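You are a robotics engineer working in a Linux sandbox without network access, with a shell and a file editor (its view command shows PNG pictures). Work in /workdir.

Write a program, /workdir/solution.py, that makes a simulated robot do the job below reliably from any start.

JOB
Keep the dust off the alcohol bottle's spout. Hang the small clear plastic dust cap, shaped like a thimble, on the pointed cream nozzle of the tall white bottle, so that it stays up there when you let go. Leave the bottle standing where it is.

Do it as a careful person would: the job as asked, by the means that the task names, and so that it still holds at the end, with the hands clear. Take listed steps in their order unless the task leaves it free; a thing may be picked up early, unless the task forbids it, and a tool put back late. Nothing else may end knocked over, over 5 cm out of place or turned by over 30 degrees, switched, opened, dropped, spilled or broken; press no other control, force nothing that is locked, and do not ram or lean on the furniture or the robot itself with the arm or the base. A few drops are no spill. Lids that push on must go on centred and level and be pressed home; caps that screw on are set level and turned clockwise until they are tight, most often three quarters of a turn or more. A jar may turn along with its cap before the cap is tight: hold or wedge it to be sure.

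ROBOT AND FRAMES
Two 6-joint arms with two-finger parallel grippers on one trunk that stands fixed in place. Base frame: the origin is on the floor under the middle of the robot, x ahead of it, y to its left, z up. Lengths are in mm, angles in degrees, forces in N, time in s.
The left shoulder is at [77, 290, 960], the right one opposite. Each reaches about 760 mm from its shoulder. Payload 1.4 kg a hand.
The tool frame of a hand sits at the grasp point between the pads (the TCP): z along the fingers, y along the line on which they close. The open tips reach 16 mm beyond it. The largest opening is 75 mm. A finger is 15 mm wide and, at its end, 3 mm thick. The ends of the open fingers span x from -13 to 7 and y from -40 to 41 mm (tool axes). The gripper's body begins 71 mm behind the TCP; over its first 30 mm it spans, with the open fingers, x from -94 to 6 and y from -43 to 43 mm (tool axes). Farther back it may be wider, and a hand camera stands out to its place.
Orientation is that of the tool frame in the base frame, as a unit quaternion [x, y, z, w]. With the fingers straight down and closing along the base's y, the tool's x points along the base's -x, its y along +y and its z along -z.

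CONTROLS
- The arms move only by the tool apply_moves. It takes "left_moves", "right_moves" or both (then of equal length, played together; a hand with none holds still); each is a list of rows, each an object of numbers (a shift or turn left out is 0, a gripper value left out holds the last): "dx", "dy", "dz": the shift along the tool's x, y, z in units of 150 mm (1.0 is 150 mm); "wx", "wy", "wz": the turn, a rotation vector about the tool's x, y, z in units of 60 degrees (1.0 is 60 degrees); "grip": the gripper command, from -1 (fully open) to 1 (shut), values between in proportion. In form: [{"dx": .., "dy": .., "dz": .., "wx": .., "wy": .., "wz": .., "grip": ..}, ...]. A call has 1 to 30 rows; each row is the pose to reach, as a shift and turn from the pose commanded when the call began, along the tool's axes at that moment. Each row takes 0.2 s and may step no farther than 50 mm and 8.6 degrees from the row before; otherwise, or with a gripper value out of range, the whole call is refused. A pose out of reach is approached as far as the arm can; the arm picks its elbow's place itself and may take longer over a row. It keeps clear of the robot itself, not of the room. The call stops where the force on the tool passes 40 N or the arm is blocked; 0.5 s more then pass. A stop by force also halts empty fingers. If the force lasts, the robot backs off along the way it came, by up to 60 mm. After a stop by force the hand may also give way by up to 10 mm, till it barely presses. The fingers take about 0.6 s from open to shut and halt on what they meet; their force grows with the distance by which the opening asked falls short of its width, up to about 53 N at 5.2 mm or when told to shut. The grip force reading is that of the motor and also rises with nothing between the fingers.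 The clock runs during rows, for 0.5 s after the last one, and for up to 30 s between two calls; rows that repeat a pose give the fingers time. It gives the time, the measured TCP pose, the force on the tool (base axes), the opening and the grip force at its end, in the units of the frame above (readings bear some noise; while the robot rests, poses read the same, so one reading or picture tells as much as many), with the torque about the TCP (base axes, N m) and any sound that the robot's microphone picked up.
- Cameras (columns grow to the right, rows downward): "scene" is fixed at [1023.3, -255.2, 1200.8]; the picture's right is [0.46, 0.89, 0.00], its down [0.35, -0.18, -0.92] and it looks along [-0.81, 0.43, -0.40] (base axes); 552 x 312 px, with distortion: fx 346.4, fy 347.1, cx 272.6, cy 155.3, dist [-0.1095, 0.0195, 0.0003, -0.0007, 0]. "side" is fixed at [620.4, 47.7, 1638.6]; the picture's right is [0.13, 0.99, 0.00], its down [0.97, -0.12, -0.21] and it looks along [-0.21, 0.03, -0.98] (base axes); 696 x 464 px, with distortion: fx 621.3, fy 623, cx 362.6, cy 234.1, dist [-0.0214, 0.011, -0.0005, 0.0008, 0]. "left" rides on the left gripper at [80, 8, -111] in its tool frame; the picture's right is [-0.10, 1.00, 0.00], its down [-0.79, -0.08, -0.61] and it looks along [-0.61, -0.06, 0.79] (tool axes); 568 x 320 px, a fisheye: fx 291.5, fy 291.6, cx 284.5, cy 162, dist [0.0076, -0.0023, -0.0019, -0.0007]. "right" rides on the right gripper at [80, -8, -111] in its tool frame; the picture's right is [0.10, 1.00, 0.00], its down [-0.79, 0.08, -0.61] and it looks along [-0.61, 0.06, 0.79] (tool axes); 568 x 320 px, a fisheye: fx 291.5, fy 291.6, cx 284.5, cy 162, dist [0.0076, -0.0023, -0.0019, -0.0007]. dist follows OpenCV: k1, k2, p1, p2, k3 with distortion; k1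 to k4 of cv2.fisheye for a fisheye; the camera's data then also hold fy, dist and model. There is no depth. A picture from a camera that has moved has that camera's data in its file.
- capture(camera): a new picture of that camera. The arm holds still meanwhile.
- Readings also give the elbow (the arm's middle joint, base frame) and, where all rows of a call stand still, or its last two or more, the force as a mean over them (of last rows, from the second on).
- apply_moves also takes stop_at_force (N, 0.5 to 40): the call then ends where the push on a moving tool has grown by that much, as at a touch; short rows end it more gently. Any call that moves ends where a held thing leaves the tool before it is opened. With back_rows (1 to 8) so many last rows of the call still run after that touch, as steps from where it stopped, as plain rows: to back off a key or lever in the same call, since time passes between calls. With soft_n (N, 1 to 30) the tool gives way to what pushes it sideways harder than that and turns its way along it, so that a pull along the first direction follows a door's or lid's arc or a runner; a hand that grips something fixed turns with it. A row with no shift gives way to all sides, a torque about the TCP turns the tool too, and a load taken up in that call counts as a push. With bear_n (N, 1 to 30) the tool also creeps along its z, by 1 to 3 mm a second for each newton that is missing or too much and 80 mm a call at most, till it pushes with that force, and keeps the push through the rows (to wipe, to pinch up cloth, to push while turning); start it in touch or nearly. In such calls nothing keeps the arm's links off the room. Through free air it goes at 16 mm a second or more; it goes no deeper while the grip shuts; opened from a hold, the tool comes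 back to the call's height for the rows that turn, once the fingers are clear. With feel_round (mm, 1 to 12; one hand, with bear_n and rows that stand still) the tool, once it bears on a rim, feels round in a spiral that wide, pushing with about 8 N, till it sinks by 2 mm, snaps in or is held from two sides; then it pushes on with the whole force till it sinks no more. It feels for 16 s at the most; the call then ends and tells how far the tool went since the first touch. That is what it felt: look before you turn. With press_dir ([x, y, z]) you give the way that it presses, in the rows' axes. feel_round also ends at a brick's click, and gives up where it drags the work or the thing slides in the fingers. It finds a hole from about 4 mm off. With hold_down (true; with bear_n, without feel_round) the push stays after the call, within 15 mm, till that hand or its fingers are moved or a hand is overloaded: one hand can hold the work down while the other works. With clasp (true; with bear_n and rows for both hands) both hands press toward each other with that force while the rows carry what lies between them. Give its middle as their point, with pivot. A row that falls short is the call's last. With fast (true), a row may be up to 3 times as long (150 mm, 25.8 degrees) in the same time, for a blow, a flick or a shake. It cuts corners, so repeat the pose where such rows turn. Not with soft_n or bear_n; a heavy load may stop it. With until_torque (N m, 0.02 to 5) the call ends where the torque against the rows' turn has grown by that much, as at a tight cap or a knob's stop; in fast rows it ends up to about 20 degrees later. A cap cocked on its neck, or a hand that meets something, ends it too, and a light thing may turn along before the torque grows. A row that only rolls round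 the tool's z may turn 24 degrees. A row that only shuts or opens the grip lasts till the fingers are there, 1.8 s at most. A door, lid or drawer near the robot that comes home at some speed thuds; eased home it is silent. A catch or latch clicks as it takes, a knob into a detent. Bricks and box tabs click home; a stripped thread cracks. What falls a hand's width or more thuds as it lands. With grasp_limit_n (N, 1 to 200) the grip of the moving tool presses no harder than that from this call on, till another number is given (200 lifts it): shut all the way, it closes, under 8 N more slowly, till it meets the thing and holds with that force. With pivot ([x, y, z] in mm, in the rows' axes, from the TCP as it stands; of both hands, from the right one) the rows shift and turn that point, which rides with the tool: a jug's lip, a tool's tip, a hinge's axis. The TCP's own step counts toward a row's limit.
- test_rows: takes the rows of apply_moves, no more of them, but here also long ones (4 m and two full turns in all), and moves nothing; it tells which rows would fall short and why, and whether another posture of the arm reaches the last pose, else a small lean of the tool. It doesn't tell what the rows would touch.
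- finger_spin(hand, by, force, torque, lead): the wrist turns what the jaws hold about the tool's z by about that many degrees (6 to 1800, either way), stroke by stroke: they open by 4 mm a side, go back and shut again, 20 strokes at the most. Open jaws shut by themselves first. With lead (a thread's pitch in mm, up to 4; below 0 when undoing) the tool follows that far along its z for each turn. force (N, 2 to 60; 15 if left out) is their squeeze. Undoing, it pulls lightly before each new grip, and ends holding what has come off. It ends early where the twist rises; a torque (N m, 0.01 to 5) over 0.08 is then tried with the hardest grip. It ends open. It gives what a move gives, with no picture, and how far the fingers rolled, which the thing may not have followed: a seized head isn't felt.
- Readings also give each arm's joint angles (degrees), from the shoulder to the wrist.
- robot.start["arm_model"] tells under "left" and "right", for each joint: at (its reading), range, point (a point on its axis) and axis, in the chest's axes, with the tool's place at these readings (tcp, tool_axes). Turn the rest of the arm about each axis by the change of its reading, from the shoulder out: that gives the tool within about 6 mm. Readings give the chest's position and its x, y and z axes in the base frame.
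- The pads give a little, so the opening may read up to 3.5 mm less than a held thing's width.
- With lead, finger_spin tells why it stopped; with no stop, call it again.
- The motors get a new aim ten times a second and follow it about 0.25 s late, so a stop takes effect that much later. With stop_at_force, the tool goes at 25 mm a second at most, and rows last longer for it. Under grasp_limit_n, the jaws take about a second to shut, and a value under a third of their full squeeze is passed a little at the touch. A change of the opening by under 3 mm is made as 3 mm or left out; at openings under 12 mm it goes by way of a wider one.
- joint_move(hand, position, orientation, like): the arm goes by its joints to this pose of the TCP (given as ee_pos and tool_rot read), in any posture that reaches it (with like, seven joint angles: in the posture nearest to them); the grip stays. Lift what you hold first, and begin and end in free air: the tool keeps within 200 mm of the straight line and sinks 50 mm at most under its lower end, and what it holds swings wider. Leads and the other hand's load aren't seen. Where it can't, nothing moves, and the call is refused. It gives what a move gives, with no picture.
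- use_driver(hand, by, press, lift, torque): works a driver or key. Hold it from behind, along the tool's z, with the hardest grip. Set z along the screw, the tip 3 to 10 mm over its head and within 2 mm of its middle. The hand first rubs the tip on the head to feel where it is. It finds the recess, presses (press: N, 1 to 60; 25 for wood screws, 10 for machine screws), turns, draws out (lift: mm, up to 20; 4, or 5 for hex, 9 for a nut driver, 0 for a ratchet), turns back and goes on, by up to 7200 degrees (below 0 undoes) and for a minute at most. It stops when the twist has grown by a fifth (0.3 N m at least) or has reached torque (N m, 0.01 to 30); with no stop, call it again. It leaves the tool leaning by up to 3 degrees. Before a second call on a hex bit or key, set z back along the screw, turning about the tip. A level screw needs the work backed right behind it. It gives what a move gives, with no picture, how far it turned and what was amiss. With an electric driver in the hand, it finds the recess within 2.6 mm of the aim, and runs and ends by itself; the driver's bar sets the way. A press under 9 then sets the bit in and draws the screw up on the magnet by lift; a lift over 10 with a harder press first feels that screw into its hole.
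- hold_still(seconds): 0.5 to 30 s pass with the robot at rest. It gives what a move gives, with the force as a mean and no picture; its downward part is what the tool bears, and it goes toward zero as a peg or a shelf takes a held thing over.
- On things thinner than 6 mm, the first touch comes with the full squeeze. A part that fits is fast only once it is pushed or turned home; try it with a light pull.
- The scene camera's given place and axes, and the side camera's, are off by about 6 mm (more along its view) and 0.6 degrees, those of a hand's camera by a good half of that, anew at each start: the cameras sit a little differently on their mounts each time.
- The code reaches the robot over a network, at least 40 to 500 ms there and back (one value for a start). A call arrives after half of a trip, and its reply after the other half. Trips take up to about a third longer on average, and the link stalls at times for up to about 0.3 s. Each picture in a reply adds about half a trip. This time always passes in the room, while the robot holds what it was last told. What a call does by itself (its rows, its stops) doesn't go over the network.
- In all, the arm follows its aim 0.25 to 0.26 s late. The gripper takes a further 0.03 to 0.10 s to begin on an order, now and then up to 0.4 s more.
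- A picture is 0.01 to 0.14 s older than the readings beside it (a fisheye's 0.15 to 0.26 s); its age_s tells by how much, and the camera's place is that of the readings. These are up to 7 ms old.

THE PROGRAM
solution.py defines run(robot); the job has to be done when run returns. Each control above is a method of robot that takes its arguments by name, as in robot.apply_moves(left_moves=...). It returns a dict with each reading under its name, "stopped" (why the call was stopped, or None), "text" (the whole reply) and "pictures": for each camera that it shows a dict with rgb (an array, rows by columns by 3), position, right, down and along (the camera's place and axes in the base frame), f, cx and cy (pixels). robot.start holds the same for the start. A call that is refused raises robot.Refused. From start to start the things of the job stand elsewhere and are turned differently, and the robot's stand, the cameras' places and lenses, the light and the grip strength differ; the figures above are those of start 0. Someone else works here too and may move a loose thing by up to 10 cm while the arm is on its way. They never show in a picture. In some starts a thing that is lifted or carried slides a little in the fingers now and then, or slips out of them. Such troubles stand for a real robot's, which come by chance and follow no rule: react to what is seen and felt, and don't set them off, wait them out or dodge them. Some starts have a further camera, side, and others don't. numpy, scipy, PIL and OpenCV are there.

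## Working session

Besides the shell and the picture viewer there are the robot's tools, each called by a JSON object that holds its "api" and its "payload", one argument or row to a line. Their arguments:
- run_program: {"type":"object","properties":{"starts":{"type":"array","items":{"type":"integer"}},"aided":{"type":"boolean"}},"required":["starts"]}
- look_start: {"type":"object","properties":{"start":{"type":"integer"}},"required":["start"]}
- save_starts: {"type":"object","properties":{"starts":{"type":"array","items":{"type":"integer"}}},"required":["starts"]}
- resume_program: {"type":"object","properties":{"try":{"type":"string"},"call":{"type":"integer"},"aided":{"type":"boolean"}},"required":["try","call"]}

Start 0 reads:
time_s: 0.0
left_ee_pos: [303.1, 140.7, 1010.9]
left_tool_rot: [0.002, 1.0, 0.003, 0.002]
left_force: [-0.1, -0.5, 0.2]
left_torque: [0.0, 0.01, 0.01]
left_width: 75.0
left_grasp_force: 0.0
left_joint angles: [29.2, 12.8, 0.0, 83.2, 84.0, 90.4, 29.1]
left_elbow: [129.0, 261.9, 1217.1]
right_ee_pos: [264.3, -63.0, 1011.1]
right_tool_rot: [-0.002, 1.0, 0.004, -0.002]
right_force: [-0.6, 0.5, -0.2]
right_torque: [0.0, 0.04, -0.01]
right_width: 75.0
right_grasp_force: 0.1
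right_joint angles: [43.5, 16.1, 0.0, 79.1, 84.6, 89.5, 43.3]
right_elbow: [128.0, -235.9, 1214.0]
chest position: [-0.2, -0.1, 960.1]
chest axes: [[1.0, -0.0002, 0.0], [0.0002, 1.0, 0.0], [0.0, 0.0, 1.0]]
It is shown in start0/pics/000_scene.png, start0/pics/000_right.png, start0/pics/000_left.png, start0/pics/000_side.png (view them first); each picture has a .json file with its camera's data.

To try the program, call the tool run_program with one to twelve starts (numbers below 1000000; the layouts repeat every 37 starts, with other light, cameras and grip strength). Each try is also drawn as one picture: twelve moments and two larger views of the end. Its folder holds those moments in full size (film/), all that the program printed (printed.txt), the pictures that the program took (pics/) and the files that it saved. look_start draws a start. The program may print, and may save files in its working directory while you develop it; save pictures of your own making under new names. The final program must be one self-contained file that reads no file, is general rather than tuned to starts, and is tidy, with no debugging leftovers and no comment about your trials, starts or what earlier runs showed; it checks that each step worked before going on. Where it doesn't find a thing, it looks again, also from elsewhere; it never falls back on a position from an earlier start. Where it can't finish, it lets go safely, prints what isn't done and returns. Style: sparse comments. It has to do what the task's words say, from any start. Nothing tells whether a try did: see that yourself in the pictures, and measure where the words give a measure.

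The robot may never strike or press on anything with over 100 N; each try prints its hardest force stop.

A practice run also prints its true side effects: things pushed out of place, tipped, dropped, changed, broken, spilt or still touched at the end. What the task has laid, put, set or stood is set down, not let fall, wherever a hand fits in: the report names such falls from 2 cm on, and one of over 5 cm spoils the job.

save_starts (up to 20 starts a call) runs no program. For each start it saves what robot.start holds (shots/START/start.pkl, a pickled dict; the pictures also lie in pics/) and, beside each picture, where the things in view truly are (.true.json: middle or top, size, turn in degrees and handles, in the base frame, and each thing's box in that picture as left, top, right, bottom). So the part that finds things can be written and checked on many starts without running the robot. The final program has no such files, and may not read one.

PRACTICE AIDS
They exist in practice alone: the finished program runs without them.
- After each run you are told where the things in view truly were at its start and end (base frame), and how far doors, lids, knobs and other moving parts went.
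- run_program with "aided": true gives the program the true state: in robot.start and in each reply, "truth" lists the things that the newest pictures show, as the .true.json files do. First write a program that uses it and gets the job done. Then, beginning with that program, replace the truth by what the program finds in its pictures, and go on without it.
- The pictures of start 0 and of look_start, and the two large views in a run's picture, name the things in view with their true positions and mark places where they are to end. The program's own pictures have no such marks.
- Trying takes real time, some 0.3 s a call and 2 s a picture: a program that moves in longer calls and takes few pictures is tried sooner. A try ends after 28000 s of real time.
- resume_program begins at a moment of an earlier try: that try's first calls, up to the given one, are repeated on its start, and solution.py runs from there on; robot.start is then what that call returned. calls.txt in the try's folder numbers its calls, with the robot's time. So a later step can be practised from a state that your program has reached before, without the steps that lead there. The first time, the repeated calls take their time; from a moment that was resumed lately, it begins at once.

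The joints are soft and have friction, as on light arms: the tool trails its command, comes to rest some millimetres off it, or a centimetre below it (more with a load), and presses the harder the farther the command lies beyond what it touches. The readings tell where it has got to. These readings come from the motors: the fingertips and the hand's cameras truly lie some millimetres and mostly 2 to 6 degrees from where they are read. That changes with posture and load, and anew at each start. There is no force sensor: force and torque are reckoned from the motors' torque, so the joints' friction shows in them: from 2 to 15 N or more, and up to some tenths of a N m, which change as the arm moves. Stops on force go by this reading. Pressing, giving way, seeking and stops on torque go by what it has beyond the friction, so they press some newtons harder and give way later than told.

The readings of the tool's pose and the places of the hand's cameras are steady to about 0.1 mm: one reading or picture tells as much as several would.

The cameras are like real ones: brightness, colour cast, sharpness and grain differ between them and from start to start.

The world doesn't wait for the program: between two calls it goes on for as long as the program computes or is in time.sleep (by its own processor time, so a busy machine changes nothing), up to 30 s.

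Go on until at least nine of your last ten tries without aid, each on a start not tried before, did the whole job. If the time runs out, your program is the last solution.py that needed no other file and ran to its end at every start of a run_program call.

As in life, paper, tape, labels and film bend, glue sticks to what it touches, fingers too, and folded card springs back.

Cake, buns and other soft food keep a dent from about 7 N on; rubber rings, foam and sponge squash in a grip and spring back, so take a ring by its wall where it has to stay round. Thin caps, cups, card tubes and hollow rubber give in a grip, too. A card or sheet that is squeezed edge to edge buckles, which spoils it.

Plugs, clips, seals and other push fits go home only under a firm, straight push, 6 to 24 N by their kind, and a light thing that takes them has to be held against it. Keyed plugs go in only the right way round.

```bash
cd /workdir; ls -laR . | head -50; for f in start0/pics/*.json; do echo $f; cat $f; echo; done; nproc; python3 -c "import cv2, scipy, numpy; print(cv2.__version__, scipy.__version__, numpy.__version__)"
```

```text
.:
total 16
drwxr-xr-x  4 agent agent 4096 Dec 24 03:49 .
drwxr-xr-x 22 root  root  4096 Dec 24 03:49 ..
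drwxr-xr-x  2 agent agent 4096 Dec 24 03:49 pics
drwxr-xr-x  3 agent agent 4096 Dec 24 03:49 start0

./pics:
total 8
drwxr-xr-x 2 agent agent 4096 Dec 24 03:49 .
drwxr-xr-x 4 agent agent 4096 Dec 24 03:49 ..

./start0:
total 12
drwxr-xr-x 3 agent agent 4096 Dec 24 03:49 .
drwxr-xr-x 4 agent agent 4096 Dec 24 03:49 ..
drwxr-xr-x 2 agent agent 4096 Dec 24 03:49 pics

./start0/pics:
total 1292
drwxr-xr-x 2 agent agent   4096 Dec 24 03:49 .
drwxr-xr-x 3 agent agent   4096 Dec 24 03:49 ..
-rw-r--r-- 1 agent agent    275 Jan  1  1970 000_left.json
-rw-r--r-- 1 agent agent 290136 Jan  1  1970 000_left.png
-rw-r--r-- 1 agent agent    274 Jan  1  1970 000_right.json
-rw-r--r-- 1 agent agent 216611 Jan  1  1970 000_right.png
-rw-r--r-- 1 agent agent    275 Jan  1  1970 000_scene.json
-rw-r--r-- 1 agent agent 262397 Jan  1  1970 000_scene.png
-rw-r--r-- 1 agent agent    270 Jan  1  1970 000_side.json
-rw-r--r-- 1 agent agent 521912 Jan  1  1970 000_side.png
start0/pics/000_left.json
{"position": [221.8, 147.4, 1121.2], "right": [0.1004, 0.9949, 0.0049], "down": [0.7848, -0.0822, 0.6142], "along": [0.6116, -0.0579, -0.7891], "f": 291.5, "cx": 284.5, "cy": 162.0, "fy": 291.6, "dist": [0.0076, -0.0023, -0.0019, -0.0007], "model": "fisheye", "age_s": 0.177}
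start0/pics/000_right.json
{"position": [184.1, -72.5, 1121.7], "right": [-0.1011, 0.9949, 0.0073], "down": [0.7883, 0.0757, 0.6107], "along": [0.6069, 0.0675, -0.7918], "f": 291.5, "cx": 284.5, "cy": 162.0, "fy": 291.6, "dist": [0.0076, -0.0023, -0.0019, -0.0007], "model": "fisheye", "age_s": 0.176}
start0/pics/000_scene.json
{"position": [1023.3, -255.2, 1200.8], "right": [0.4633, 0.8862, 0.0], "down": [0.3514, -0.1837, -0.918], "along": [-0.8136, 0.4253, -0.3965], "f": 346.4, "cx": 272.6, "cy": 155.3, "fy": 347.1, "dist": [-0.1095, 0.0195, 0.0003, -0.0007, 0], "model": "radial", "age_s": 0.063}
start0/pics/000_side.json
{"position": [620.4, 47.7, 1638.6], "right": [0.1254, 0.9921, 0.0], "down": [0.97, -0.1226, -0.2101], "along": [-0.2085, 0.0264, -0.9777], "f": 621.3, "cx": 362.6, "cy": 234.1, "fy": 623.0, "dist": [-0.0214, 0.011, -0.0005, 0.0008, 0], "model": "radial", "age_s": 0.086}
2
4.12.0 1.16.1 2.3.5
```

View /workdir/start0/pics/000_scene.png

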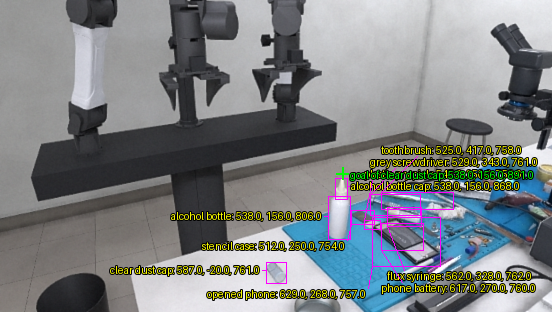

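View /workdir/start0/pics/000_side.png

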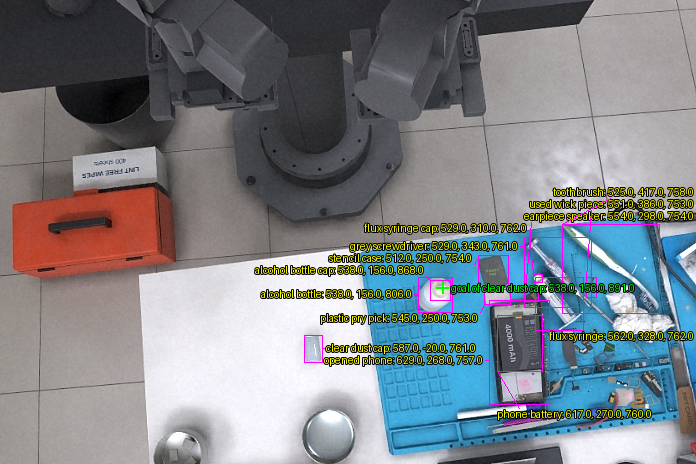

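View /workdir/start0/pics/000_left.png

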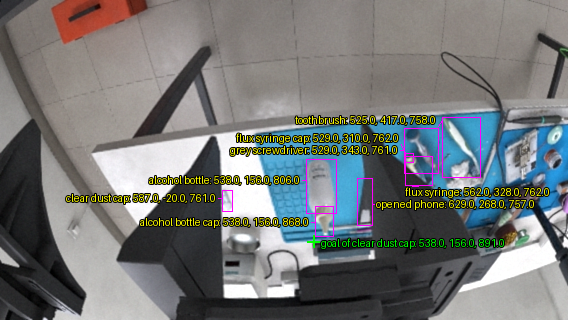

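View /workdir/start0/pics/000_right.png

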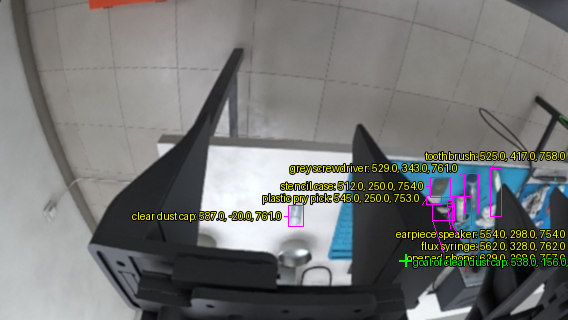

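{"api": "save_starts", "payload": {
  "starts": [0,1,2,3,4,5,6,7,8,9,10,11,12,13,14,15,16,17,18,19]
}}

```text
shots/0: start.pkl, pics/000_scene.true.json, pics/000_right.true.json, pics/000_left.true.json, pics/000_side.true.json
shots/1: start.pkl, pics/000_scene.true.json, pics/000_right.true.json, pics/000_left.true.json, pics/000_side.true.json
shots/2: start.pkl, pics/000_scene.true.json, pics/000_right.true.json, pics/000_left.true.json, pics/000_side.true.json
shots/3: start.pkl, pics/000_scene.true.json, pics/000_right.true.json, pics/000_left.true.json, pics/000_side.true.json
shots/4: start.pkl, pics/000_scene.true.json, pics/000_right.true.json, pics/000_left.true.json, pics/000_side.true.json
shots/5: start.pkl, pics/000_scene.true.json, pics/000_right.true.json, pics/000_left.true.json, pics/000_side.true.json
shots/6: start.pkl, pics/000_scene.true.json, pics/000_right.true.json, pics/000_left.true.json, pics/000_side.true.json
shots/7: start.pkl, pics/000_scene.true.json, pics/000_right.true.json, pics/000_left.true.json, pics/000_side.true.json
shots/8: start.pkl, pics/000_scene.true.json, pics/000_right.true.json, pics/000_left.true.json, pics/000_side.true.json
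shots/9: start.pkl, pics/000_scene.true.json, pics/000_right.true.json, pics/000_left.true.json, pics/000_side.true.json
shots/10: start.pkl, pics/000_scene.true.json, pics/000_right.true.json, pics/000_left.true.json, pics/000_side.true.json
shots/11: start.pkl, pics/000_scene.true.json, pics/000_right.true.json, pics/000_left.true.json, pics/000_side.true.json
shots/12: start.pkl, pics/000_scene.true.json, pics/000_right.true.json, pics/000_left.true.json, pics/000_side.true.json
shots/13: start.pkl, pics/000_scene.true.json, pics/000_right.true.json, pics/000_left.true.json, pics/000_side.true.json
shots/14: start.pkl, pics/000_scene.true.json, pics/000_right.true.json, pics/000_left.true.json, pics/000_side.true.json
shots/15: start.pkl, pics/000_scene.true.json, pics/000_right.true.json, pics/000_left.true.json, pics/000_side.true.json
shots/16: start.pkl, pics/000_scene.true.json, pics/000_right.true.json, pics/000_left.true.json, pics/000_side.true.json
shots/17: start.pkl, pics/000_scene.true.json, pics/000_right.true.json, pics/000_left.true.json, pics/000_side.true.json
shots/18: start.pkl, pics/000_scene.true.json, pics/000_right.true.json, pics/000_left.true.json, pics/000_side.true.json
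shots/19: start.pkl, pics/000_scene.true.json, pics/000_right.true.json, pics/000_left.true.json, pics/000_side.true.json
```

```bash
cd /workdir; ls -R shots/0 shots/1; cat shots/0/pics/000_side.true.json; echo; python3 -c "
import pickle
s=pickle.load(open('shots/0/start.pkl','rb'))
for k,v in s.items():
    if k=='pictures':
        for c,p in v.items(): print(c,{a:(b.shape if a=='rgb' else b) for a,b in p.items()})
    else: print(k,':',v)
"
```

```text
shots/0:
pics
start.pkl

shots/0/pics:
000_left.json
000_left.png
000_left.true.json
000_right.json
000_right.png
000_right.true.json
000_scene.json
000_scene.png
000_scene.true.json
000_side.json
000_side.png
000_side.true.json

shots/1:
pics
start.pkl

shots/1/pics:
000_left.json
000_left.png
000_left.true.json
000_right.json
000_right.png
000_right.true.json
000_scene.json
000_scene.png
000_scene.true.json
000_side.json
000_side.png
000_side.true.json
{"time_s": 0.0, "things": [{"name": "clear dust cap", "centre": [587.0, -20.0, 761.0], "size": [22.0, 22.0, 34.0], "yaw": -90.0, "tilt": 89, "foot_top_z": [749.0, 772.0], "box": [304, 335, 322, 362]}, {"name": "alcohol bottle cap", "centre": [538.0, 156.0, 868.0], "size": [25.0, 24.0, 40.0], "yaw": -86.0, "tilt": 0, "foot_top_z": [848.0, 888.0], "box": [430, 280, 450, 300]}, {"name": "alcohol bottle", "centre": [538.0, 156.0, 806.0], "size": [39.0, 39.0, 106.0], "yaw": -86.0, "tilt": 0, "foot_top_z": [753.0, 859.0], "box": [418, 277, 452, 312]}, {"name": "stencil case", "centre": [512.0, 250.0, 754.0], "size": [39.0, 46.0, 2.0], "yaw": -90.0, "tilt": 0, "foot_top_z": [753.0, 755.0], "box": [478, 255, 508, 289]}, {"name": "plastic pry pick", "centre": [545.0, 250.0, 753.0], "size": [36.0, 22.0, 1.0], "yaw": -90.0, "tilt": 0, "foot_top_z": [753.0, 754.0], "box": [484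, 286, 510, 304]}, {"name": "grey screwdriver", "centre": [529.0, 343.0, 761.0], "size": [26.0, 24.0, 126.0], "yaw": 125.0, "tilt": 86, "foot_top_z": [744.0, 778.0], "box": [524, 237, 591, 307]}, {"name": "flux syringe cap", "centre": [529.0, 310.0, 762.0], "size": [11.0, 11.0, 7.0], "yaw": 118.0, "tilt": 91, "foot_top_z": [756.0, 768.0], "box": [533, 274, 542, 282]}, {"name": "earpiece speaker", "centre": [554.0, 298.0, 754.0], "size": [18.0, 15.0, 3.0], "yaw": -89.0, "tilt": 0, "foot_top_z": [753.0, 756.0], "box": [525, 291, 538, 301]}, {"name": "flux syringe", "centre": [562.0, 328.0, 762.0], "size": [43.0, 20.0, 76.0], "yaw": 118.0, "tilt": 91, "foot_top_z": [752.0, 773.0], "box": [535, 277, 583, 330]}, {"name": "phone battery", "centre": [617.0, 270.0, 760.0], "size": [63.0, 74.0, 4.0], "yaw": -91.0, "tilt": 0, "foot_top_z": [757.0, 762.0], "box": [497, 315, 542, 371]}, {"name": "opened phone", "centre": [629.0, 268.0, 757.0], "size": [83.0, 138.0, 8.0], "yaw": -91.0, "tilt": 0, "foot_top_z": [753.0, 762.0], "box": [489, 300, 549, 404]}, {"name": "used wick piece", "centre": [551.0, 386.0, 753.0], "size": [21.0, 28.0, 1.0], "yaw": -90.0, "tilt": 0, "foot_top_z": [753.0, 754.0], "box": [586, 277, 596, 297]}, {"name": "toothbrush", "centre": [525.0, 417.0, 758.0], "size": [23.0, 11.0, 176.0], "yaw": 129.0, "tilt": 90, "foot_top_z": [751.0, 765.0], "box": [562, 224, 659, 313]}]}
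stopped : None
text : time_s: 0.0
left_ee_pos: [303.1, 140.7, 1010.9]
left_tool_rot: [0.002, 1.0, 0.003, 0.002]
left_force: [-0.1, -0.5, 0.2]
left_torque: [0.0, 0.01, 0.01]
left_width: 75.0
left_grasp_force: 0.0
left_joint angles: [29.2, 12.8, 0.0, 83.2, 84.0, 90.4, 29.1]
left_elbow: [129.0, 261.9, 1217.1]
right_ee_pos: [264.3, -63.0, 1011.1]
right_tool_rot: [-0.002, 1.0, 0.004, -0.002]
right_force: [-0.6, 0.5, -0.2]
right_torque: [0.0, 0.04, -0.01]
right_width: 75.0
right_grasp_force: 0.1
right_joint angles: [43.5, 16.1, 0.0, 79.1, 84.6, 89.5, 43.3]
right_elbow: [128.0, -235.9, 1214.0]
chest position: [-0.2, -0.1, 960.1]
chest axes: [[1.0, -0.0002, 0.0], [0.0002, 1.0, 0.0], [0.0, 0.0, 1.0]]
time_s : 0.0
left_ee_pos : [303.1, 140.7, 1010.9]
left_tool_rot : [0.002, 1.0, 0.003, 0.002]
left_force : [-0.1, -0.5, 0.2]
left_torque : [0.0, 0.01, 0.01]
left_width : 75.0
left_grasp_force : 0.0
left_joint angles : [29.2, 12.8, 0.0, 83.2, 84.0, 90.4, 29.1]
left_elbow : [129.0, 261.9, 1217.1]
right_ee_pos : [264.3, -63.0, 1011.1]
right_tool_rot : [-0.002, 1.0, 0.004, -0.002]
right_force : [-0.6, 0.5, -0.2]
right_torque : [0.0, 0.04, -0.01]
right_width : 75.0
right_grasp_force : 0.1
right_joint angles : [43.5, 16.1, 0.0, 79.1, 84.6, 89.5, 43.3]
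right_elbow : [128.0, -235.9, 1214.0]
chest position : [-0.2, -0.1, 960.1]
chest axes : [[1.0, -0.0002, 0.0], [0.0002, 1.0, 0.0], [0.0, 0.0, 1.0]]
scene {'position': array([1023.3, -255.2, 1200.8]), 'right': array([0.4633, 0.8862, 0.    ]), 'down': array([ 0.3514, -0.1837, -0.918 ]), 'along': array([-0.8136,  0.4253, -0.3965]), 'f': 346.4, 'cx': 272.6, 'cy': 155.3, 'fy': 347.1, 'dist': array([-0.1095,  0.0195,  0.0003, -0.0007,  0.    ]), 'model': 'radial', 'age_s': 0.063, 'rgb': (312, 552, 3)}
right {'position': array([ 184.1,  -72.5, 1121.7]), 'right': array([-0.1011,  0.9949,  0.0073]), 'down': array([0.7883, 0.0757, 0.6107]), 'along': array([ 0.6069,  0.0675, -0.7918]), 'f': 291.5, 'cx': 284.5, 'cy': 162.0, 'fy': 291.6, 'dist': array([ 0.0076, -0.0023, -0.0019, -0.0007]), 'model': 'fisheye', 'age_s': 0.176, 'rgb': (320, 568, 3)}
left {'position': array([ 221.8,  147.4, 1121.2]), 'right': array([0.1004, 0.9949, 0.0049]), 'down': array([ 0.7848, -0.0822,  0.6142]), 'along': array([ 0.6116, -0.0579, -0.7891]), 'f': 291.5, 'cx': 284.5, 'cy': 162.0, 'fy': 291.6, 'dist': array([ 0.0076, -0.0023, -0.0019, -0.0007]), 'model': 'fisheye', 'age_s': 0.177, 'rgb': (320, 568, 3)}
side {'position': array([ 620.4,   47.7, 1638.6]), 'right': array([0.1254, 0.9921, 0.    ]), 'down': array([ 0.97  , -0.1226, -0.2101]), 'along': array([-0.2085,  0.0264, -0.9777]), 'f': 621.3, 'cx': 362.6, 'cy': 234.1, 'fy': 623.0, 'dist': array([-0.0214,  0.011 , -0.0005,  0.0008,  0.    ]), 'model': 'radial', 'age_s': 0.086, 'rgb': (464, 696, 3)}
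arm_model : {'left': {'at': [29.23, 12.81, 0.0, 83.21, 84.0, 90.36, 29.07], 'range': [[-148.0, 173.0], [-88.0, 118.0], [0.0, 0.0], [2.0, 175.0], [-88.0, 88.0], [2.0, 178.0], [-118.0, 118.0]], 'point': [[60.0, 300.0, -40.9], [77.4, 290.2, 0.0], [77.4, 290.2, 0.0], [128.5, 261.6, 257.4], [346.6, 139.6, 291.4], [381.1, 120.3, 217.4], [346.7, 139.8, 182.1]], 'axis': [[0.0, 0.0, -1.0], [0.4884, 0.8726, 0.0], [0.0, 0.0, 0.0], [0.4884, 0.8726, 0.0], [0.4884, 0.8726, 0.0], [0.8726, -0.4884, -0.0004], [-0.0027, -0.0056, 1.0]], 'slides': [False, False, False, False, False, False, False], 'tcp': [303.1, 140.7, 51.0], 'tool_axes': [[-1.0, 0.0028, -0.0027], [0.0028, 1.0, 0.0056], [0.0027, 0.0056, -1.0]]}, 'right': {'at': [43.48, 16.12, 0.0, 79.06, 84.64, 89.55, 43.28], 'range': [[-148.0, 173.0], [-88.0, 118.0], [0.0, 0.0], [2.0, 175.0], [-88.0, 88.0], [2.0, 178.0], [-118.0, 118.0]], 'point': [[60.0, -300.0, -40.9], [74.5, -286.2, 0.0], [74.5, -286.2, 0.0], [127.7, -235.8, 253.6], [308.7, -64.2, 291.3], [337.5, -36.9, 217.4], [308.8, -63.7, 182.0]], 'axis': [[0.0, 0.0, 1.0], [-0.6881, 0.7257, 0.0], [0.0, 0.0, 0.0], [-0.6881, 0.7257, 0.0], [-0.6881, 0.7257, 0.0], [-0.7257, -0.6881, -0.0032], [-0.0031, 0.0079, -1.0]], 'slides': [False, False, False, False, False, False, False], 'tcp': [264.4, -62.9, 51.1], 'tool_axes': [[-1.0, -0.0035, 0.0031], [-0.0035, 1.0, 0.0079], [-0.0031, 0.0079, -1.0]]}}
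```

{"api": "save_starts", "payload": {
  "starts": [20,21,22,23,24,25,26,27,28,29,30,31,32,33,34,35,36,37,38,39]
}}

```text
shots/20: start.pkl, pics/000_scene.true.json, pics/000_right.true.json, pics/000_left.true.json, pics/000_side.true.json
shots/21: start.pkl, pics/000_scene.true.json, pics/000_right.true.json, pics/000_left.true.json, pics/000_side.true.json
shots/22: start.pkl, pics/000_scene.true.json, pics/000_right.true.json, pics/000_left.true.json, pics/000_side.true.json
shots/23: start.pkl, pics/000_scene.true.json, pics/000_right.true.json, pics/000_left.true.json, pics/000_side.true.json
shots/24: start.pkl, pics/000_scene.true.json, pics/000_right.true.json, pics/000_left.true.json, pics/000_side.true.json
shots/25: start.pkl, pics/000_scene.true.json, pics/000_right.true.json, pics/000_left.true.json, pics/000_side.true.json
shots/26: start.pkl, pics/000_scene.true.json, pics/000_right.true.json, pics/000_left.true.json, pics/000_side.true.json
shots/27: start.pkl, pics/000_scene.true.json, pics/000_right.true.json, pics/000_left.true.json, pics/000_side.true.json
shots/28: start.pkl, pics/000_scene.true.json, pics/000_right.true.json, pics/000_left.true.json, pics/000_side.true.json
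shots/29: start.pkl, pics/000_scene.true.json, pics/000_right.true.json, pics/000_left.true.json, pics/000_side.true.json
shots/30: start.pkl, pics/000_scene.true.json, pics/000_right.true.json, pics/000_left.true.json, pics/000_side.true.json
shots/31: start.pkl, pics/000_scene.true.json, pics/000_right.true.json, pics/000_left.true.json, pics/000_side.true.json
shots/32: start.pkl, pics/000_scene.true.json, pics/000_right.true.json, pics/000_left.true.json, pics/000_side.true.json
shots/33: start.pkl, pics/000_scene.true.json, pics/000_right.true.json, pics/000_left.true.json, pics/000_side.true.json
shots/34: start.pkl, pics/000_scene.true.json, pics/000_right.true.json, pics/000_left.true.json, pics/000_side.true.json
shots/35: start.pkl, pics/000_scene.true.json, pics/000_right.true.json, pics/000_left.true.json, pics/000_side.true.json
shots/36: start.pkl, pics/000_scene.true.json, pics/000_right.true.json, pics/000_left.true.json, pics/000_side.true.json
shots/37: start.pkl, pics/000_scene.true.json, pics/000_right.true.json, pics/000_left.true.json, pics/000_side.true.json
shots/38: start.pkl, pics/000_scene.true.json, pics/000_right.true.json, pics/000_left.true.json, pics/000_side.true.json
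shots/39: start.pkl, pics/000_scene.true.json, pics/000_right.true.json, pics/000_left.true.json, pics/000_side.true.json
```

```bash
cd /workdir; cat > tab.py <<'E'
import pickle, json, glob, os, numpy as np
for i in sorted(int(d) for d in os.listdir('shots')):
    s=pickle.load(open(f'shots/{i}/start.pkl','rb'))
    T={}
    vis={}
    for f in glob.glob(f'shots/{i}/pics/*.true.json'):
        cam=f.split('_')[-1].split('.')[0]
        for t in json.load(open(f))['things']:
            T[t['name']]=t; vis.setdefault(t['name'],[]).append(cam[:2])
    c=T.get('clear dust cap'); b=T.get('alcohol bottle'); bc=T.get('alcohol bottle cap')
    print(i, 'side' in s['pictures'], 'cap',c and (c['centre'],c['size'],c['yaw'],c['tilt'],c['foot_top_z'],''.join(sorted(vis['clear dust cap']))),'bot',b and (b['centre'],b['size'],b['foot_top_z']), bc and (bc['size'],bc['foot_top_z']))
for i in sorted(int(d) for d in os.listdir('shots')):
    s=pickle.load(open(f'shots/{i}/start.pkl','rb'))
    print(i, s['left_ee_pos'], s['right_ee_pos'], s['chest position'], s['pictures']['scene']['position'], s['pictures']['scene']['rgb'].shape,s['pictures']['scene']['f'], s['pictures']['left']['rgb'].shape, s['pictures']['left']['f'], s['pictures'].get('side',{}).get('position'))
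E
python3 tab.py
```

```text
0 True cap ([587.0, -20.0, 761.0], [22.0, 22.0, 34.0], -90.0, 89, [749.0, 772.0], 'leriscsi') bot ([538.0, 156.0, 806.0], [39.0, 39.0, 106.0], [753.0, 859.0]) ([25.0, 24.0, 40.0], [848.0, 888.0])
1 True cap ([587.0, -70.0, 761.0], [22.0, 22.0, 34.0], -90.0, 89, [749.0, 772.0], 'leriscsi') bot ([579.0, 52.0, 806.0], [39.0, 39.0, 106.0], [753.0, 859.0]) ([25.0, 24.0, 40.0], [848.0, 888.0])
2 True cap ([537.0, -70.0, 761.0], [22.0, 22.0, 34.0], -90.0, 89, [749.0, 772.0], 'leriscsi') bot ([488.0, 41.0, 806.0], [39.0, 39.0, 106.0], [753.0, 859.0]) ([25.0, 24.0, 40.0], [848.0, 888.0])
3 True cap ([587.0, -120.0, 761.0], [22.0, 22.0, 34.0], -90.0, 89, [749.0, 772.0], 'leriscsi') bot ([516.0, 37.0, 806.0], [39.0, 39.0, 106.0], [753.0, 859.0]) ([25.0, 24.0, 40.0], [848.0, 888.0])
4 True cap ([587.0, -70.0, 761.0], [22.0, 22.0, 34.0], -90.0, 89, [749.0, 772.0], 'leriscsi') bot ([523.0, 31.0, 806.0], [39.0, 39.0, 106.0], [753.0, 859.0]) ([25.0, 24.0, 40.0], [848.0, 888.0])
5 True cap ([587.0, -70.0, 761.0], [22.0, 22.0, 34.0], -90.0, 89, [749.0, 772.0], 'leriscsi') bot ([526.0, 53.0, 806.0], [39.0, 39.0, 106.0], [753.0, 859.0]) ([25.0, 24.0, 40.0], [848.0, 888.0])
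6 True cap ([587.0, -70.0, 761.0], [22.0, 22.0, 34.0], -90.0, 89, [749.0, 772.0], 'leriscsi') bot ([622.0, 123.0, 806.0], [39.0, 39.0, 106.0], [753.0, 859.0]) ([25.0, 24.0, 40.0], [848.0, 888.0])
7 True cap ([587.0, -120.0, 761.0], [22.0, 22.0, 34.0], -90.0, 89, [749.0, 772.0], 'leriscsi') bot ([598.0, 38.0, 806.0], [39.0, 39.0, 106.0], [753.0, 859.0]) ([25.0, 24.0, 40.0], [848.0, 888.0])
8 True cap ([587.0, -70.0, 761.0], [22.0, 22.0, 34.0], -90.0, 89, [749.0, 772.0], 'leriscsi') bot ([536.0, 107.0, 806.0], [39.0, 39.0, 106.0], [753.0, 859.0]) ([25.0, 24.0, 40.0], [848.0, 888.0])
9 True cap ([587.0, -70.0, 761.0], [22.0, 22.0, 34.0], -90.0, 89, [749.0, 772.0], 'leriscsi') bot ([563.0, 81.0, 806.0], [39.0, 39.0, 106.0], [753.0, 859.0]) ([25.0, 24.0, 40.0], [848.0, 888.0])
10 True cap ([537.0, -120.0, 761.0], [22.0, 22.0, 34.0], -90.0, 89, [749.0, 772.0], 'leriscsi') bot ([623.0, 30.0, 806.0], [39.0, 39.0, 106.0], [753.0, 859.0]) ([25.0, 24.0, 40.0], [848.0, 888.0])
11 True cap ([537.0, -70.0, 761.0], [22.0, 22.0, 34.0], -90.0, 89, [749.0, 772.0], 'leriscsi') bot ([478.0, 74.0, 806.0], [39.0, 39.0, 106.0], [753.0, 859.0]) ([25.0, 24.0, 40.0], [848.0, 888.0])
12 True cap ([587.0, -20.0, 761.0], [22.0, 22.0, 34.0], -90.0, 89, [749.0, 772.0], 'leriscsi') bot ([619.0, 141.0, 806.0], [39.0, 39.0, 106.0], [753.0, 859.0]) ([25.0, 24.0, 40.0], [848.0, 888.0])
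13 True cap ([587.0, -70.0, 761.0], [22.0, 22.0, 34.0], -90.0, 89, [749.0, 772.0], 'leriscsi') bot ([583.0, 87.0, 806.0], [39.0, 39.0, 106.0], [753.0, 859.0]) ([25.0, 24.0, 40.0], [848.0, 888.0])
14 True cap ([587.0, -20.0, 761.0], [22.0, 22.0, 34.0], -90.0, 89, [749.0, 772.0], 'leriscsi') bot ([568.0, 162.0, 806.0], [39.0, 39.0, 106.0], [753.0, 859.0]) ([25.0, 24.0, 40.0], [848.0, 888.0])
15 True cap ([537.0, -120.0, 761.0], [22.0, 22.0, 34.0], -90.0, 89, [749.0, 772.0], 'leriscsi') bot ([570.0, 0.0, 806.0], [39.0, 39.0, 106.0], [753.0, 859.0]) ([25.0, 24.0, 40.0], [848.0, 888.0])
16 True cap ([537.0, -20.0, 761.0], [22.0, 22.0, 34.0], -90.0, 89, [749.0, 772.0], 'leriscsi') bot ([476.0, 135.0, 806.0], [39.0, 39.0, 106.0], [753.0, 859.0]) ([25.0, 24.0, 40.0], [848.0, 888.0])
17 True cap ([587.0, -70.0, 761.0], [22.0, 22.0, 34.0], -90.0, 89, [749.0, 772.0], 'leriscsi') bot ([516.0, 77.0, 806.0], [39.0, 39.0, 106.0], [753.0, 859.0]) ([25.0, 24.0, 40.0], [848.0, 888.0])
18 True cap ([537.0, -70.0, 761.0], [22.0, 22.0, 34.0], -90.0, 89, [749.0, 772.0], 'leriscsi') bot ([542.0, 109.0, 806.0], [39.0, 39.0, 106.0], [753.0, 859.0]) ([25.0, 24.0, 40.0], [848.0, 888.0])
19 True cap ([587.0, -120.0, 761.0], [22.0, 22.0, 34.0], -90.0, 89, [749.0, 772.0], 'leriscsi') bot None ([25.0, 24.0, 40.0], [848.0, 888.0])
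20 True cap ([587.0, -70.0, 761.0], [22.0, 22.0, 34.0], -90.0, 89, [749.0, 772.0], 'leriscsi') bot ([553.0, 40.0, 806.0], [39.0, 39.0, 106.0], [753.0, 859.0]) ([25.0, 24.0, 40.0], [848.0, 888.0])
21 True cap ([637.0, -20.0, 761.0], [22.0, 22.0, 34.0], -90.0, 89, [749.0, 772.0], 'leriscsi') bot ([601.0, 130.0, 806.0], [39.0, 39.0, 106.0], [753.0, 859.0]) ([25.0, 24.0, 40.0], [848.0, 888.0])
22 True cap ([587.0, -20.0, 761.0], [22.0, 22.0, 34.0], -90.0, 89, [749.0, 772.0], 'leriscsi') bot ([621.0, 97.0, 806.0], [39.0, 39.0, 106.0], [753.0, 859.0]) ([25.0, 24.0, 40.0], [848.0, 888.0])
23 True cap ([587.0, -120.0, 761.0], [22.0, 22.0, 34.0], -90.0, 89, [749.0, 772.0], 'leriscsi') bot ([650.0, 55.0, 806.0], [39.0, 39.0, 106.0], [753.0, 859.0]) ([25.0, 24.0, 40.0], [848.0, 888.0])
24 True cap ([587.0, -70.0, 761.0], [22.0, 22.0, 34.0], -90.0, 89, [749.0, 772.0], 'leriscsi') bot ([618.0, 106.0, 806.0], [39.0, 39.0, 106.0], [753.0, 859.0]) ([25.0, 24.0, 40.0], [848.0, 888.0])
25 True cap ([537.0, -70.0, 761.0], [22.0, 22.0, 34.0], -90.0, 89, [749.0, 772.0], 'leriscsi') bot ([561.0, 116.0, 806.0], [39.0, 39.0, 106.0], [753.0, 859.0]) ([25.0, 24.0, 40.0], [848.0, 888.0])
26 True cap ([537.0, -70.0, 761.0], [22.0, 22.0, 34.0], -90.0, 89, [749.0, 772.0], 'leriscsi') bot ([521.0, 115.0, 806.0], [39.0, 39.0, 106.0], [753.0, 859.0]) ([25.0, 24.0, 40.0], [848.0, 888.0])
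27 True cap ([587.0, -20.0, 761.0], [22.0, 22.0, 34.0], -90.0, 89, [749.0, 772.0], 'leriscsi') bot ([619.0, 167.0, 806.0], [39.0, 39.0, 106.0], [753.0, 859.0]) ([25.0, 24.0, 40.0], [848.0, 888.0])
28 True cap ([587.0, -20.0, 761.0], [22.0, 22.0, 34.0], -90.0, 89, [749.0, 772.0], 'leriscsi') bot ([615.0, 99.0, 806.0], [39.0, 39.0, 106.0], [753.0, 859.0]) ([25.0, 24.0, 40.0], [848.0, 888.0])
29 True cap ([537.0, -70.0, 761.0], [22.0, 22.0, 34.0], -90.0, 89, [749.0, 772.0], 'leriscsi') bot ([568.0, 54.0, 806.0], [39.0, 39.0, 106.0], [753.0, 859.0]) ([25.0, 24.0, 40.0], [848.0, 888.0])
30 True cap ([537.0, -70.0, 761.0], [22.0, 22.0, 34.0], -90.0, 89, [749.0, 772.0], 'leriscsi') bot ([604.0, 128.0, 806.0], [39.0, 39.0, 106.0], [753.0, 859.0]) ([25.0, 24.0, 40.0], [848.0, 888.0])
31 True cap ([537.0, -70.0, 761.0], [22.0, 22.0, 34.0], -90.0, 89, [749.0, 772.0], 'leriscsi') bot ([583.0, 97.0, 806.0], [39.0, 39.0, 106.0], [753.0, 859.0]) ([25.0, 24.0, 40.0], [848.0, 888.0])
32 True cap ([587.0, -20.0, 761.0], [22.0, 22.0, 34.0], -90.0, 89, [749.0, 772.0], 'leriscsi') bot ([579.0, 92.0, 806.0], [39.0, 39.0, 106.0], [753.0, 859.0]) ([25.0, 24.0, 40.0], [848.0, 888.0])
33 True cap ([587.0, -70.0, 761.0], [22.0, 22.0, 34.0], -90.0, 89, [749.0, 772.0], 'leriscsi') bot ([650.0, 124.0, 806.0], [39.0, 39.0, 106.0], [753.0, 859.0]) ([25.0, 24.0, 40.0], [848.0, 888.0])
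34 True cap ([537.0, -20.0, 761.0], [22.0, 22.0, 34.0], -90.0, 89, [749.0, 772.0], 'leriscsi') bot ([565.0, 168.0, 806.0], [39.0, 39.0, 106.0], [753.0, 859.0]) ([25.0, 24.0, 40.0], [848.0, 888.0])
35 True cap ([587.0, -70.0, 761.0], [22.0, 22.0, 34.0], -90.0, 89, [749.0, 772.0], 'leriscsi') bot ([551.0, 107.0, 806.0], [39.0, 39.0, 106.0], [753.0, 859.0]) ([25.0, 24.0, 40.0], [848.0, 888.0])
36 True cap ([637.0, -70.0, 761.0], [22.0, 22.0, 34.0], -90.0, 89, [749.0, 772.0], 'leriscsi') bot ([673.0, 52.0, 806.0], [39.0, 39.0, 106.0], [753.0, 859.0]) ([25.0, 24.0, 40.0], [848.0, 888.0])
37 True cap ([587.0, -20.0, 761.0], [22.0, 22.0, 34.0], -90.0, 89, [749.0, 772.0], 'leriscsi') bot ([538.0, 156.0, 806.0], [39.0, 39.0, 106.0], [753.0, 859.0]) ([25.0, 24.0, 40.0], [848.0, 888.0])
38 True cap ([587.0, -70.0, 761.0], [22.0, 22.0, 34.0], -90.0, 89, [749.0, 772.0], 'leriscsi') bot ([579.0, 52.0, 806.0], [39.0, 39.0, 106.0], [753.0, 859.0]) ([25.0, 24.0, 40.0], [848.0, 888.0])
39 True cap ([537.0, -70.0, 761.0], [22.0, 22.0, 34.0], -90.0, 89, [749.0, 772.0], 'leriscsi') bot ([488.0, 41.0, 806.0], [39.0, 39.0, 106.0], [753.0, 859.0]) ([25.0, 24.0, 40.0], [848.0, 888.0])
0 [303.1, 140.7, 1010.9] [264.3, -63.0, 1011.1] [-0.2, -0.1, 960.1] [1023.3 -255.2 1200.8] (312, 552, 3) 346.4 (320, 568, 3) 291.5 [ 620.4   47.7 1638.6]
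1 [260.7, 80.8, 1011.6] [257.2, -93.0, 1011.1] [0.0, 0.0, 960.1] [ 947.3  392.3 1238.5] (312, 552, 3) 391.8 (320, 568, 3) 291.5 [ 565.3   64.8 1649.2]
2 [257.1, 93.3, 1011.1] [297.1, -149.7, 1010.7] [0.2, -0.1, 959.9] [1037.6  164.4 1139.6] (312, 552, 3) 359.8 (320, 568, 3) 291.5 [ 317.6  -49.9 1644. ]
3 [253.3, 100.5, 1011.3] [288.3, -169.6, 1011.2] [0.0, 0.0, 960.1] [1071.6 -300.5 1126.5] (312, 552, 3) 344.4 (320, 568, 3) 291.5 [ 508.5 -270.5 1626.5]
4 [254.1, 97.0, 1011.4] [299.0, -145.9, 1010.6] [0.1, -0.1, 960.0] [ 859.7 -565.5 1074.4] (312, 552, 3) 357.4 (320, 568, 3) 291.5 [ 183.5  -24.1 1614.4]
5 [299.4, 149.8, 1011.0] [306.3, -135.1, 1010.9] [-0.0, 0.0, 960.1] [1182.6 -650.2 1319.4] (312, 552, 3) 391.8 (320, 568, 3) 291.5 [ 480.5  -88.  1653.8]
6 [305.9, 134.9, 1011.1] [254.6, -96.9, 1011.2] [-0.1, -0.0, 959.8] [1150.7   21.7 1129.6] (312, 552, 3) 362.8 (320, 568, 3) 291.5 [ 505.  -219.7 1640.1]
7 [260.7, 77.5, 1011.6] [281.1, -179.7, 1010.8] [0.1, 0.1, 960.1] [1097.8  126.9 1151.5] (312, 552, 3) 370.6 (320, 568, 3) 291.5 [  99.7  -61.3 1963.6]
8 [253.5, 104.1, 1011.2] [256.5, -93.7, 1011.0] [-0.0, 0.0, 960.1] [ 781.7 -536.6 1242.6] (312, 552, 3) 351.8 (320, 568, 3) 291.5 [ 662.1  103.7 1627.5]
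9 [294.2, 154.6, 1011.0] [299.8, -154.3, 1014.1] [-0.0, 0.0, 960.1] [ 901.5 -515.6 1103.5] (312, 552, 3) 354.6 (320, 568, 3) 291.5 [ 421.4 -127.5 1641.7]
10 [264.5, 65.5, 1012.4] [286.5, -168.7, 1010.9] [-0.1, -0.0, 960.1] [  97.2 -629.7 1153.7] (312, 552, 3) 391.8 (320, 568, 3) 291.5 [ 479.4  162.6 1637.4]
11 [258.5, 87.3, 1011.1] [261.6, -460.6, 1007.9] [0.1, -0.1, 959.8] [ 863.8 -755.9 1220.3] (312, 552, 3) 391.8 (320, 568, 3) 291.5 [ 118.6   73.4 2025.5]
12 [297.0, 154.0, 1011.0] [266.4, -58.9, 1011.4] [0.0, -0.1, 960.1] [1048.7 -278.1 1192.1] (312, 552, 3) 363.3 (320, 568, 3) 291.5 [ 502.2  -60.6 1664.1]
13 [252.8, 105.6, 1010.9] [260.0, -80.1, 1011.2] [-0.1, 0.2, 960.0] [ 826.  -567.  1092.6] (312, 552, 3) 354.9 (320, 568, 3) 291.5 [ 611.    45.6 1646. ]
14 [322.9, 227.5, 1010.9] [258.9, -88.7, 1011.4] [-0.2, 0.1, 960.1] [ 767.7  641.2 1219.4] (312, 552, 3) 391.8 (320, 568, 3) 291.5 [ 524.5  266.  1636.3]
15 [307.0, 127.8, 1011.3] [285.0, -169.1, 1010.5] [0.1, 0.1, 959.9] [  38.7 -570.9 1076.9] (312, 552, 3) 391.8 (320, 568, 3) 291.5 [ 495.2   -5.8 1642.5]
16 [302.4, 143.1, 1010.8] [254.7, -100.1, 1010.6] [-0.0, -0.1, 960.1] [1053.   -50.5 1158.1] (312, 552, 3) 349.8 (320, 568, 3) 291.5 [ 430.5  278.1 1603.8]
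17 [256.1, 96.5, 1010.9] [252.4, -100.8, 1011.5] [0.2, 0.2, 960.1] [  58.8 -591.5 1101. ] (312, 552, 3) 391.8 (320, 568, 3) 291.5 [ 388.7 -190.4 1639.7]
18 [257.5, 93.9, 1011.1] [305.2, -132.2, 1010.9] [-0.1, 0.1, 960.0] [ 819.7 -520.7 1198.4] (312, 552, 3) 359.7 (320, 568, 3) 291.5 [ 396.3  216.3 1625.1]
19 [254.9, 96.6, 1011.0] [285.2, -168.1, 1010.9] [0.0, 0.1, 960.1] [ 966.7 -498.8 1221.9] (312, 552, 3) 374.2 (320, 568, 3) 291.5 [ 434.4  160.5 1665. ]
20 [307.6, 126.9, 1011.2] [301.5, -149.3, 1014.0] [-0.3, -0.1, 960.1] [ 719.2 -639.9 1068. ] (312, 552, 3) 367.0 (320, 568, 3) 291.5 [ 572.2  -32.1 1637.9]
21 [302.7, 140.6, 1011.9] [253.6, -102.4, 1010.8] [0.0, -0.0, 960.1] [1081.5  256.6 1220.9] (312, 552, 3) 378.6 (320, 568, 3) 291.5 [ 483.3 -148.5 1655.1]
22 [295.4, 158.3, 1010.9] [265.2, -66.8, 1011.1] [0.1, -0.1, 960.1] [ 824.5 -537.1 1103.4] (312, 552, 3) 362.2 (320, 568, 3) 291.5 [ 724.6   87.9 1607. ]
23 [263.1, 70.2, 1011.4] [291.5, -163.3, 1011.3] [-0.0, 0.1, 960.2] [1123.3 -321.5 1121.3] (312, 552, 3) 366.3 (320, 568, 3) 291.5 [ 289.5  191.2 1628.5]
24 [300.2, 145.8, 1010.0] [256.6, -94.2, 1010.9] [0.1, 0.2, 959.9] [1085.9 -220.1 1159.5] (312, 552, 3) 351.7 (320, 568, 3) 291.5 [ 472.3 -140.2 1654.5]
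25 [254.6, 102.5, 1010.8] [253.0, -103.4, 1011.5] [-0.1, 0.1, 960.0] [ 950.5  448.  1111.1] (312, 552, 3) 391.8 (320, 568, 3) 291.5 [ 189.8   64.6 1627.7]
26 [251.9, 103.1, 1011.1] [268.3, -452.5, 1008.5] [0.1, -0.1, 959.8] [1129.  -350.1 1235.1] (312, 552, 3) 391.8 (320, 568, 3) 291.5 [ 426.3 -312.5 1740.6]
27 [301.3, 148.4, 1011.1] [260.6, -83.9, 1010.9] [0.0, -0.1, 960.1] [1031.8 -321.4 1189.9] (312, 552, 3) 365.1 (320, 568, 3) 291.5 [ 674.6  -73.2 1638.5]
28 [306.0, 131.6, 1011.1] [258.0, -90.9, 1011.2] [0.2, -0.1, 959.9] [1086.7  273.2 1141.1] (312, 552, 3) 374.6 (320, 568, 3) 291.5 [ 530.7 -252.5 1612. ]
29 [307.6, 128.8, 1011.7] [307.0, -129.9, 1010.9] [0.1, -0.2, 960.0] [1047.7 -142.3 1224.7] (312, 552, 3) 374.8 (320, 568, 3) 291.5 [ 302.    24.2 1628.5]
30 [294.9, 157.5, 1011.6] [269.4, -451.1, 1008.5] [-0.0, -0.0, 960.0] [1229.3  -70.  1156.7] (312, 552, 3) 391.8 (320, 568, 3) 291.5 [ 159.2 -117.1 1716. ]
31 [297.6, 150.3, 1011.5] [304.7, -136.2, 1011.4] [-0.1, 0.1, 960.0] [1104.   -98.7 1161.6] (312, 552, 3) 372.2 (320, 568, 3) 291.5 [ 217.3  -61.1 1615.2]
32 [297.2, 154.8, 1011.1] [262.8, -74.6, 1010.6] [0.1, -0.1, 960.0] [1088.    28.  1217.6] (312, 552, 3) 366.3 (320, 568, 3) 291.5 [ 393.1  278.9 1619.7]
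33 [254.6, 101.1, 1011.1] [300.0, -146.3, 1011.3] [0.1, 0.0, 959.9] [ 998.6  417.2 1250.7] (312, 552, 3) 391.8 (320, 568, 3) 291.5 [ 498.2   39.  1699. ]
34 [287.0, 171.3, 1011.0] [282.0, -434.1, 1007.9] [0.0, -0.1, 960.0] [ 902.8 -740.5 1229.8] (312, 552, 3) 391.8 (320, 568, 3) 291.5 [ 180.3 -182.6 1735.9]
35 [296.4, 155.8, 1011.0] [253.1, -100.2, 1011.5] [-0.0, -0.0, 960.0] [1118.1   59.6 1162.5] (312, 552, 3) 361.9 (320, 568, 3) 291.5 [ 311.5  -23.7 1664. ]
36 [300.9, 142.2, 1011.7] [294.1, -155.1, 1011.0] [0.1, -0.0, 960.1] [1196.   -81.5 1061.9] (312, 552, 3) 344.3 (320, 568, 3) 291.5 [ 189.3  -58.8 1977.9]
37 [292.3, 158.2, 1011.1] [253.9, -97.7, 1011.3] [-0.1, 0.1, 959.9] [ 921.  -438.5 1138.1] (312, 552, 3) 353.0 (320, 568, 3) 291.5 [ 672.   -90.4 1607.2]
38 [260.1, 87.0, 1011.4] [258.5, -88.6, 1011.3] [0.1, -0.0, 960.0] [ 937.6 -438.8 1185.3] (312, 552, 3) 350.9 (320, 568, 3) 291.5 [ 407.1  -68.6 1662.9]
39 [302.6, 139.2, 1011.6] [297.1, -150.0, 1010.7] [0.2, 0.1, 960.0] [1078.4  -18.5 1108.5] (312, 552, 3) 352.6 (320, 568, 3) 291.5 [ 461.3  206.  1620.2]
```

```bash
cd /workdir; mkdir -p view; cat > mont.py <<'E'
import cv2, numpy as np, sys
def grid(ims, n, size=None):
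    if size: ims=[cv2.resize(i,size,interpolation=cv2.INTER_AREA if size[0]<i.shape[1] else cv2.INTER_CUBIC) for i in ims]
    while len(ims)%n: ims.append(np.zeros_like(ims[0]))
    return np.vstack([np.hstack(ims[i:i+n]) for i in range(0,len(ims),n)])
if __name__=='__main__':
    cam=sys.argv[1]; a,b=int(sys.argv[2]),int(sys.argv[3])
    ims=[]
    for i in range(a,b):
        im=cv2.imread(f'shots/{i}/pics/000_{cam}.png'); cv2.putText(im,str(i),(5,20),0,0.7,(0,0,255),2); ims.append(im)
    cv2.imwrite(f'view/m_{cam}.png',grid(ims,3))
E
python3 mont.py scene 0 12; python3 mont.py side 0 9; python3 mont.py right 0 12
```

```text
(no output)
```

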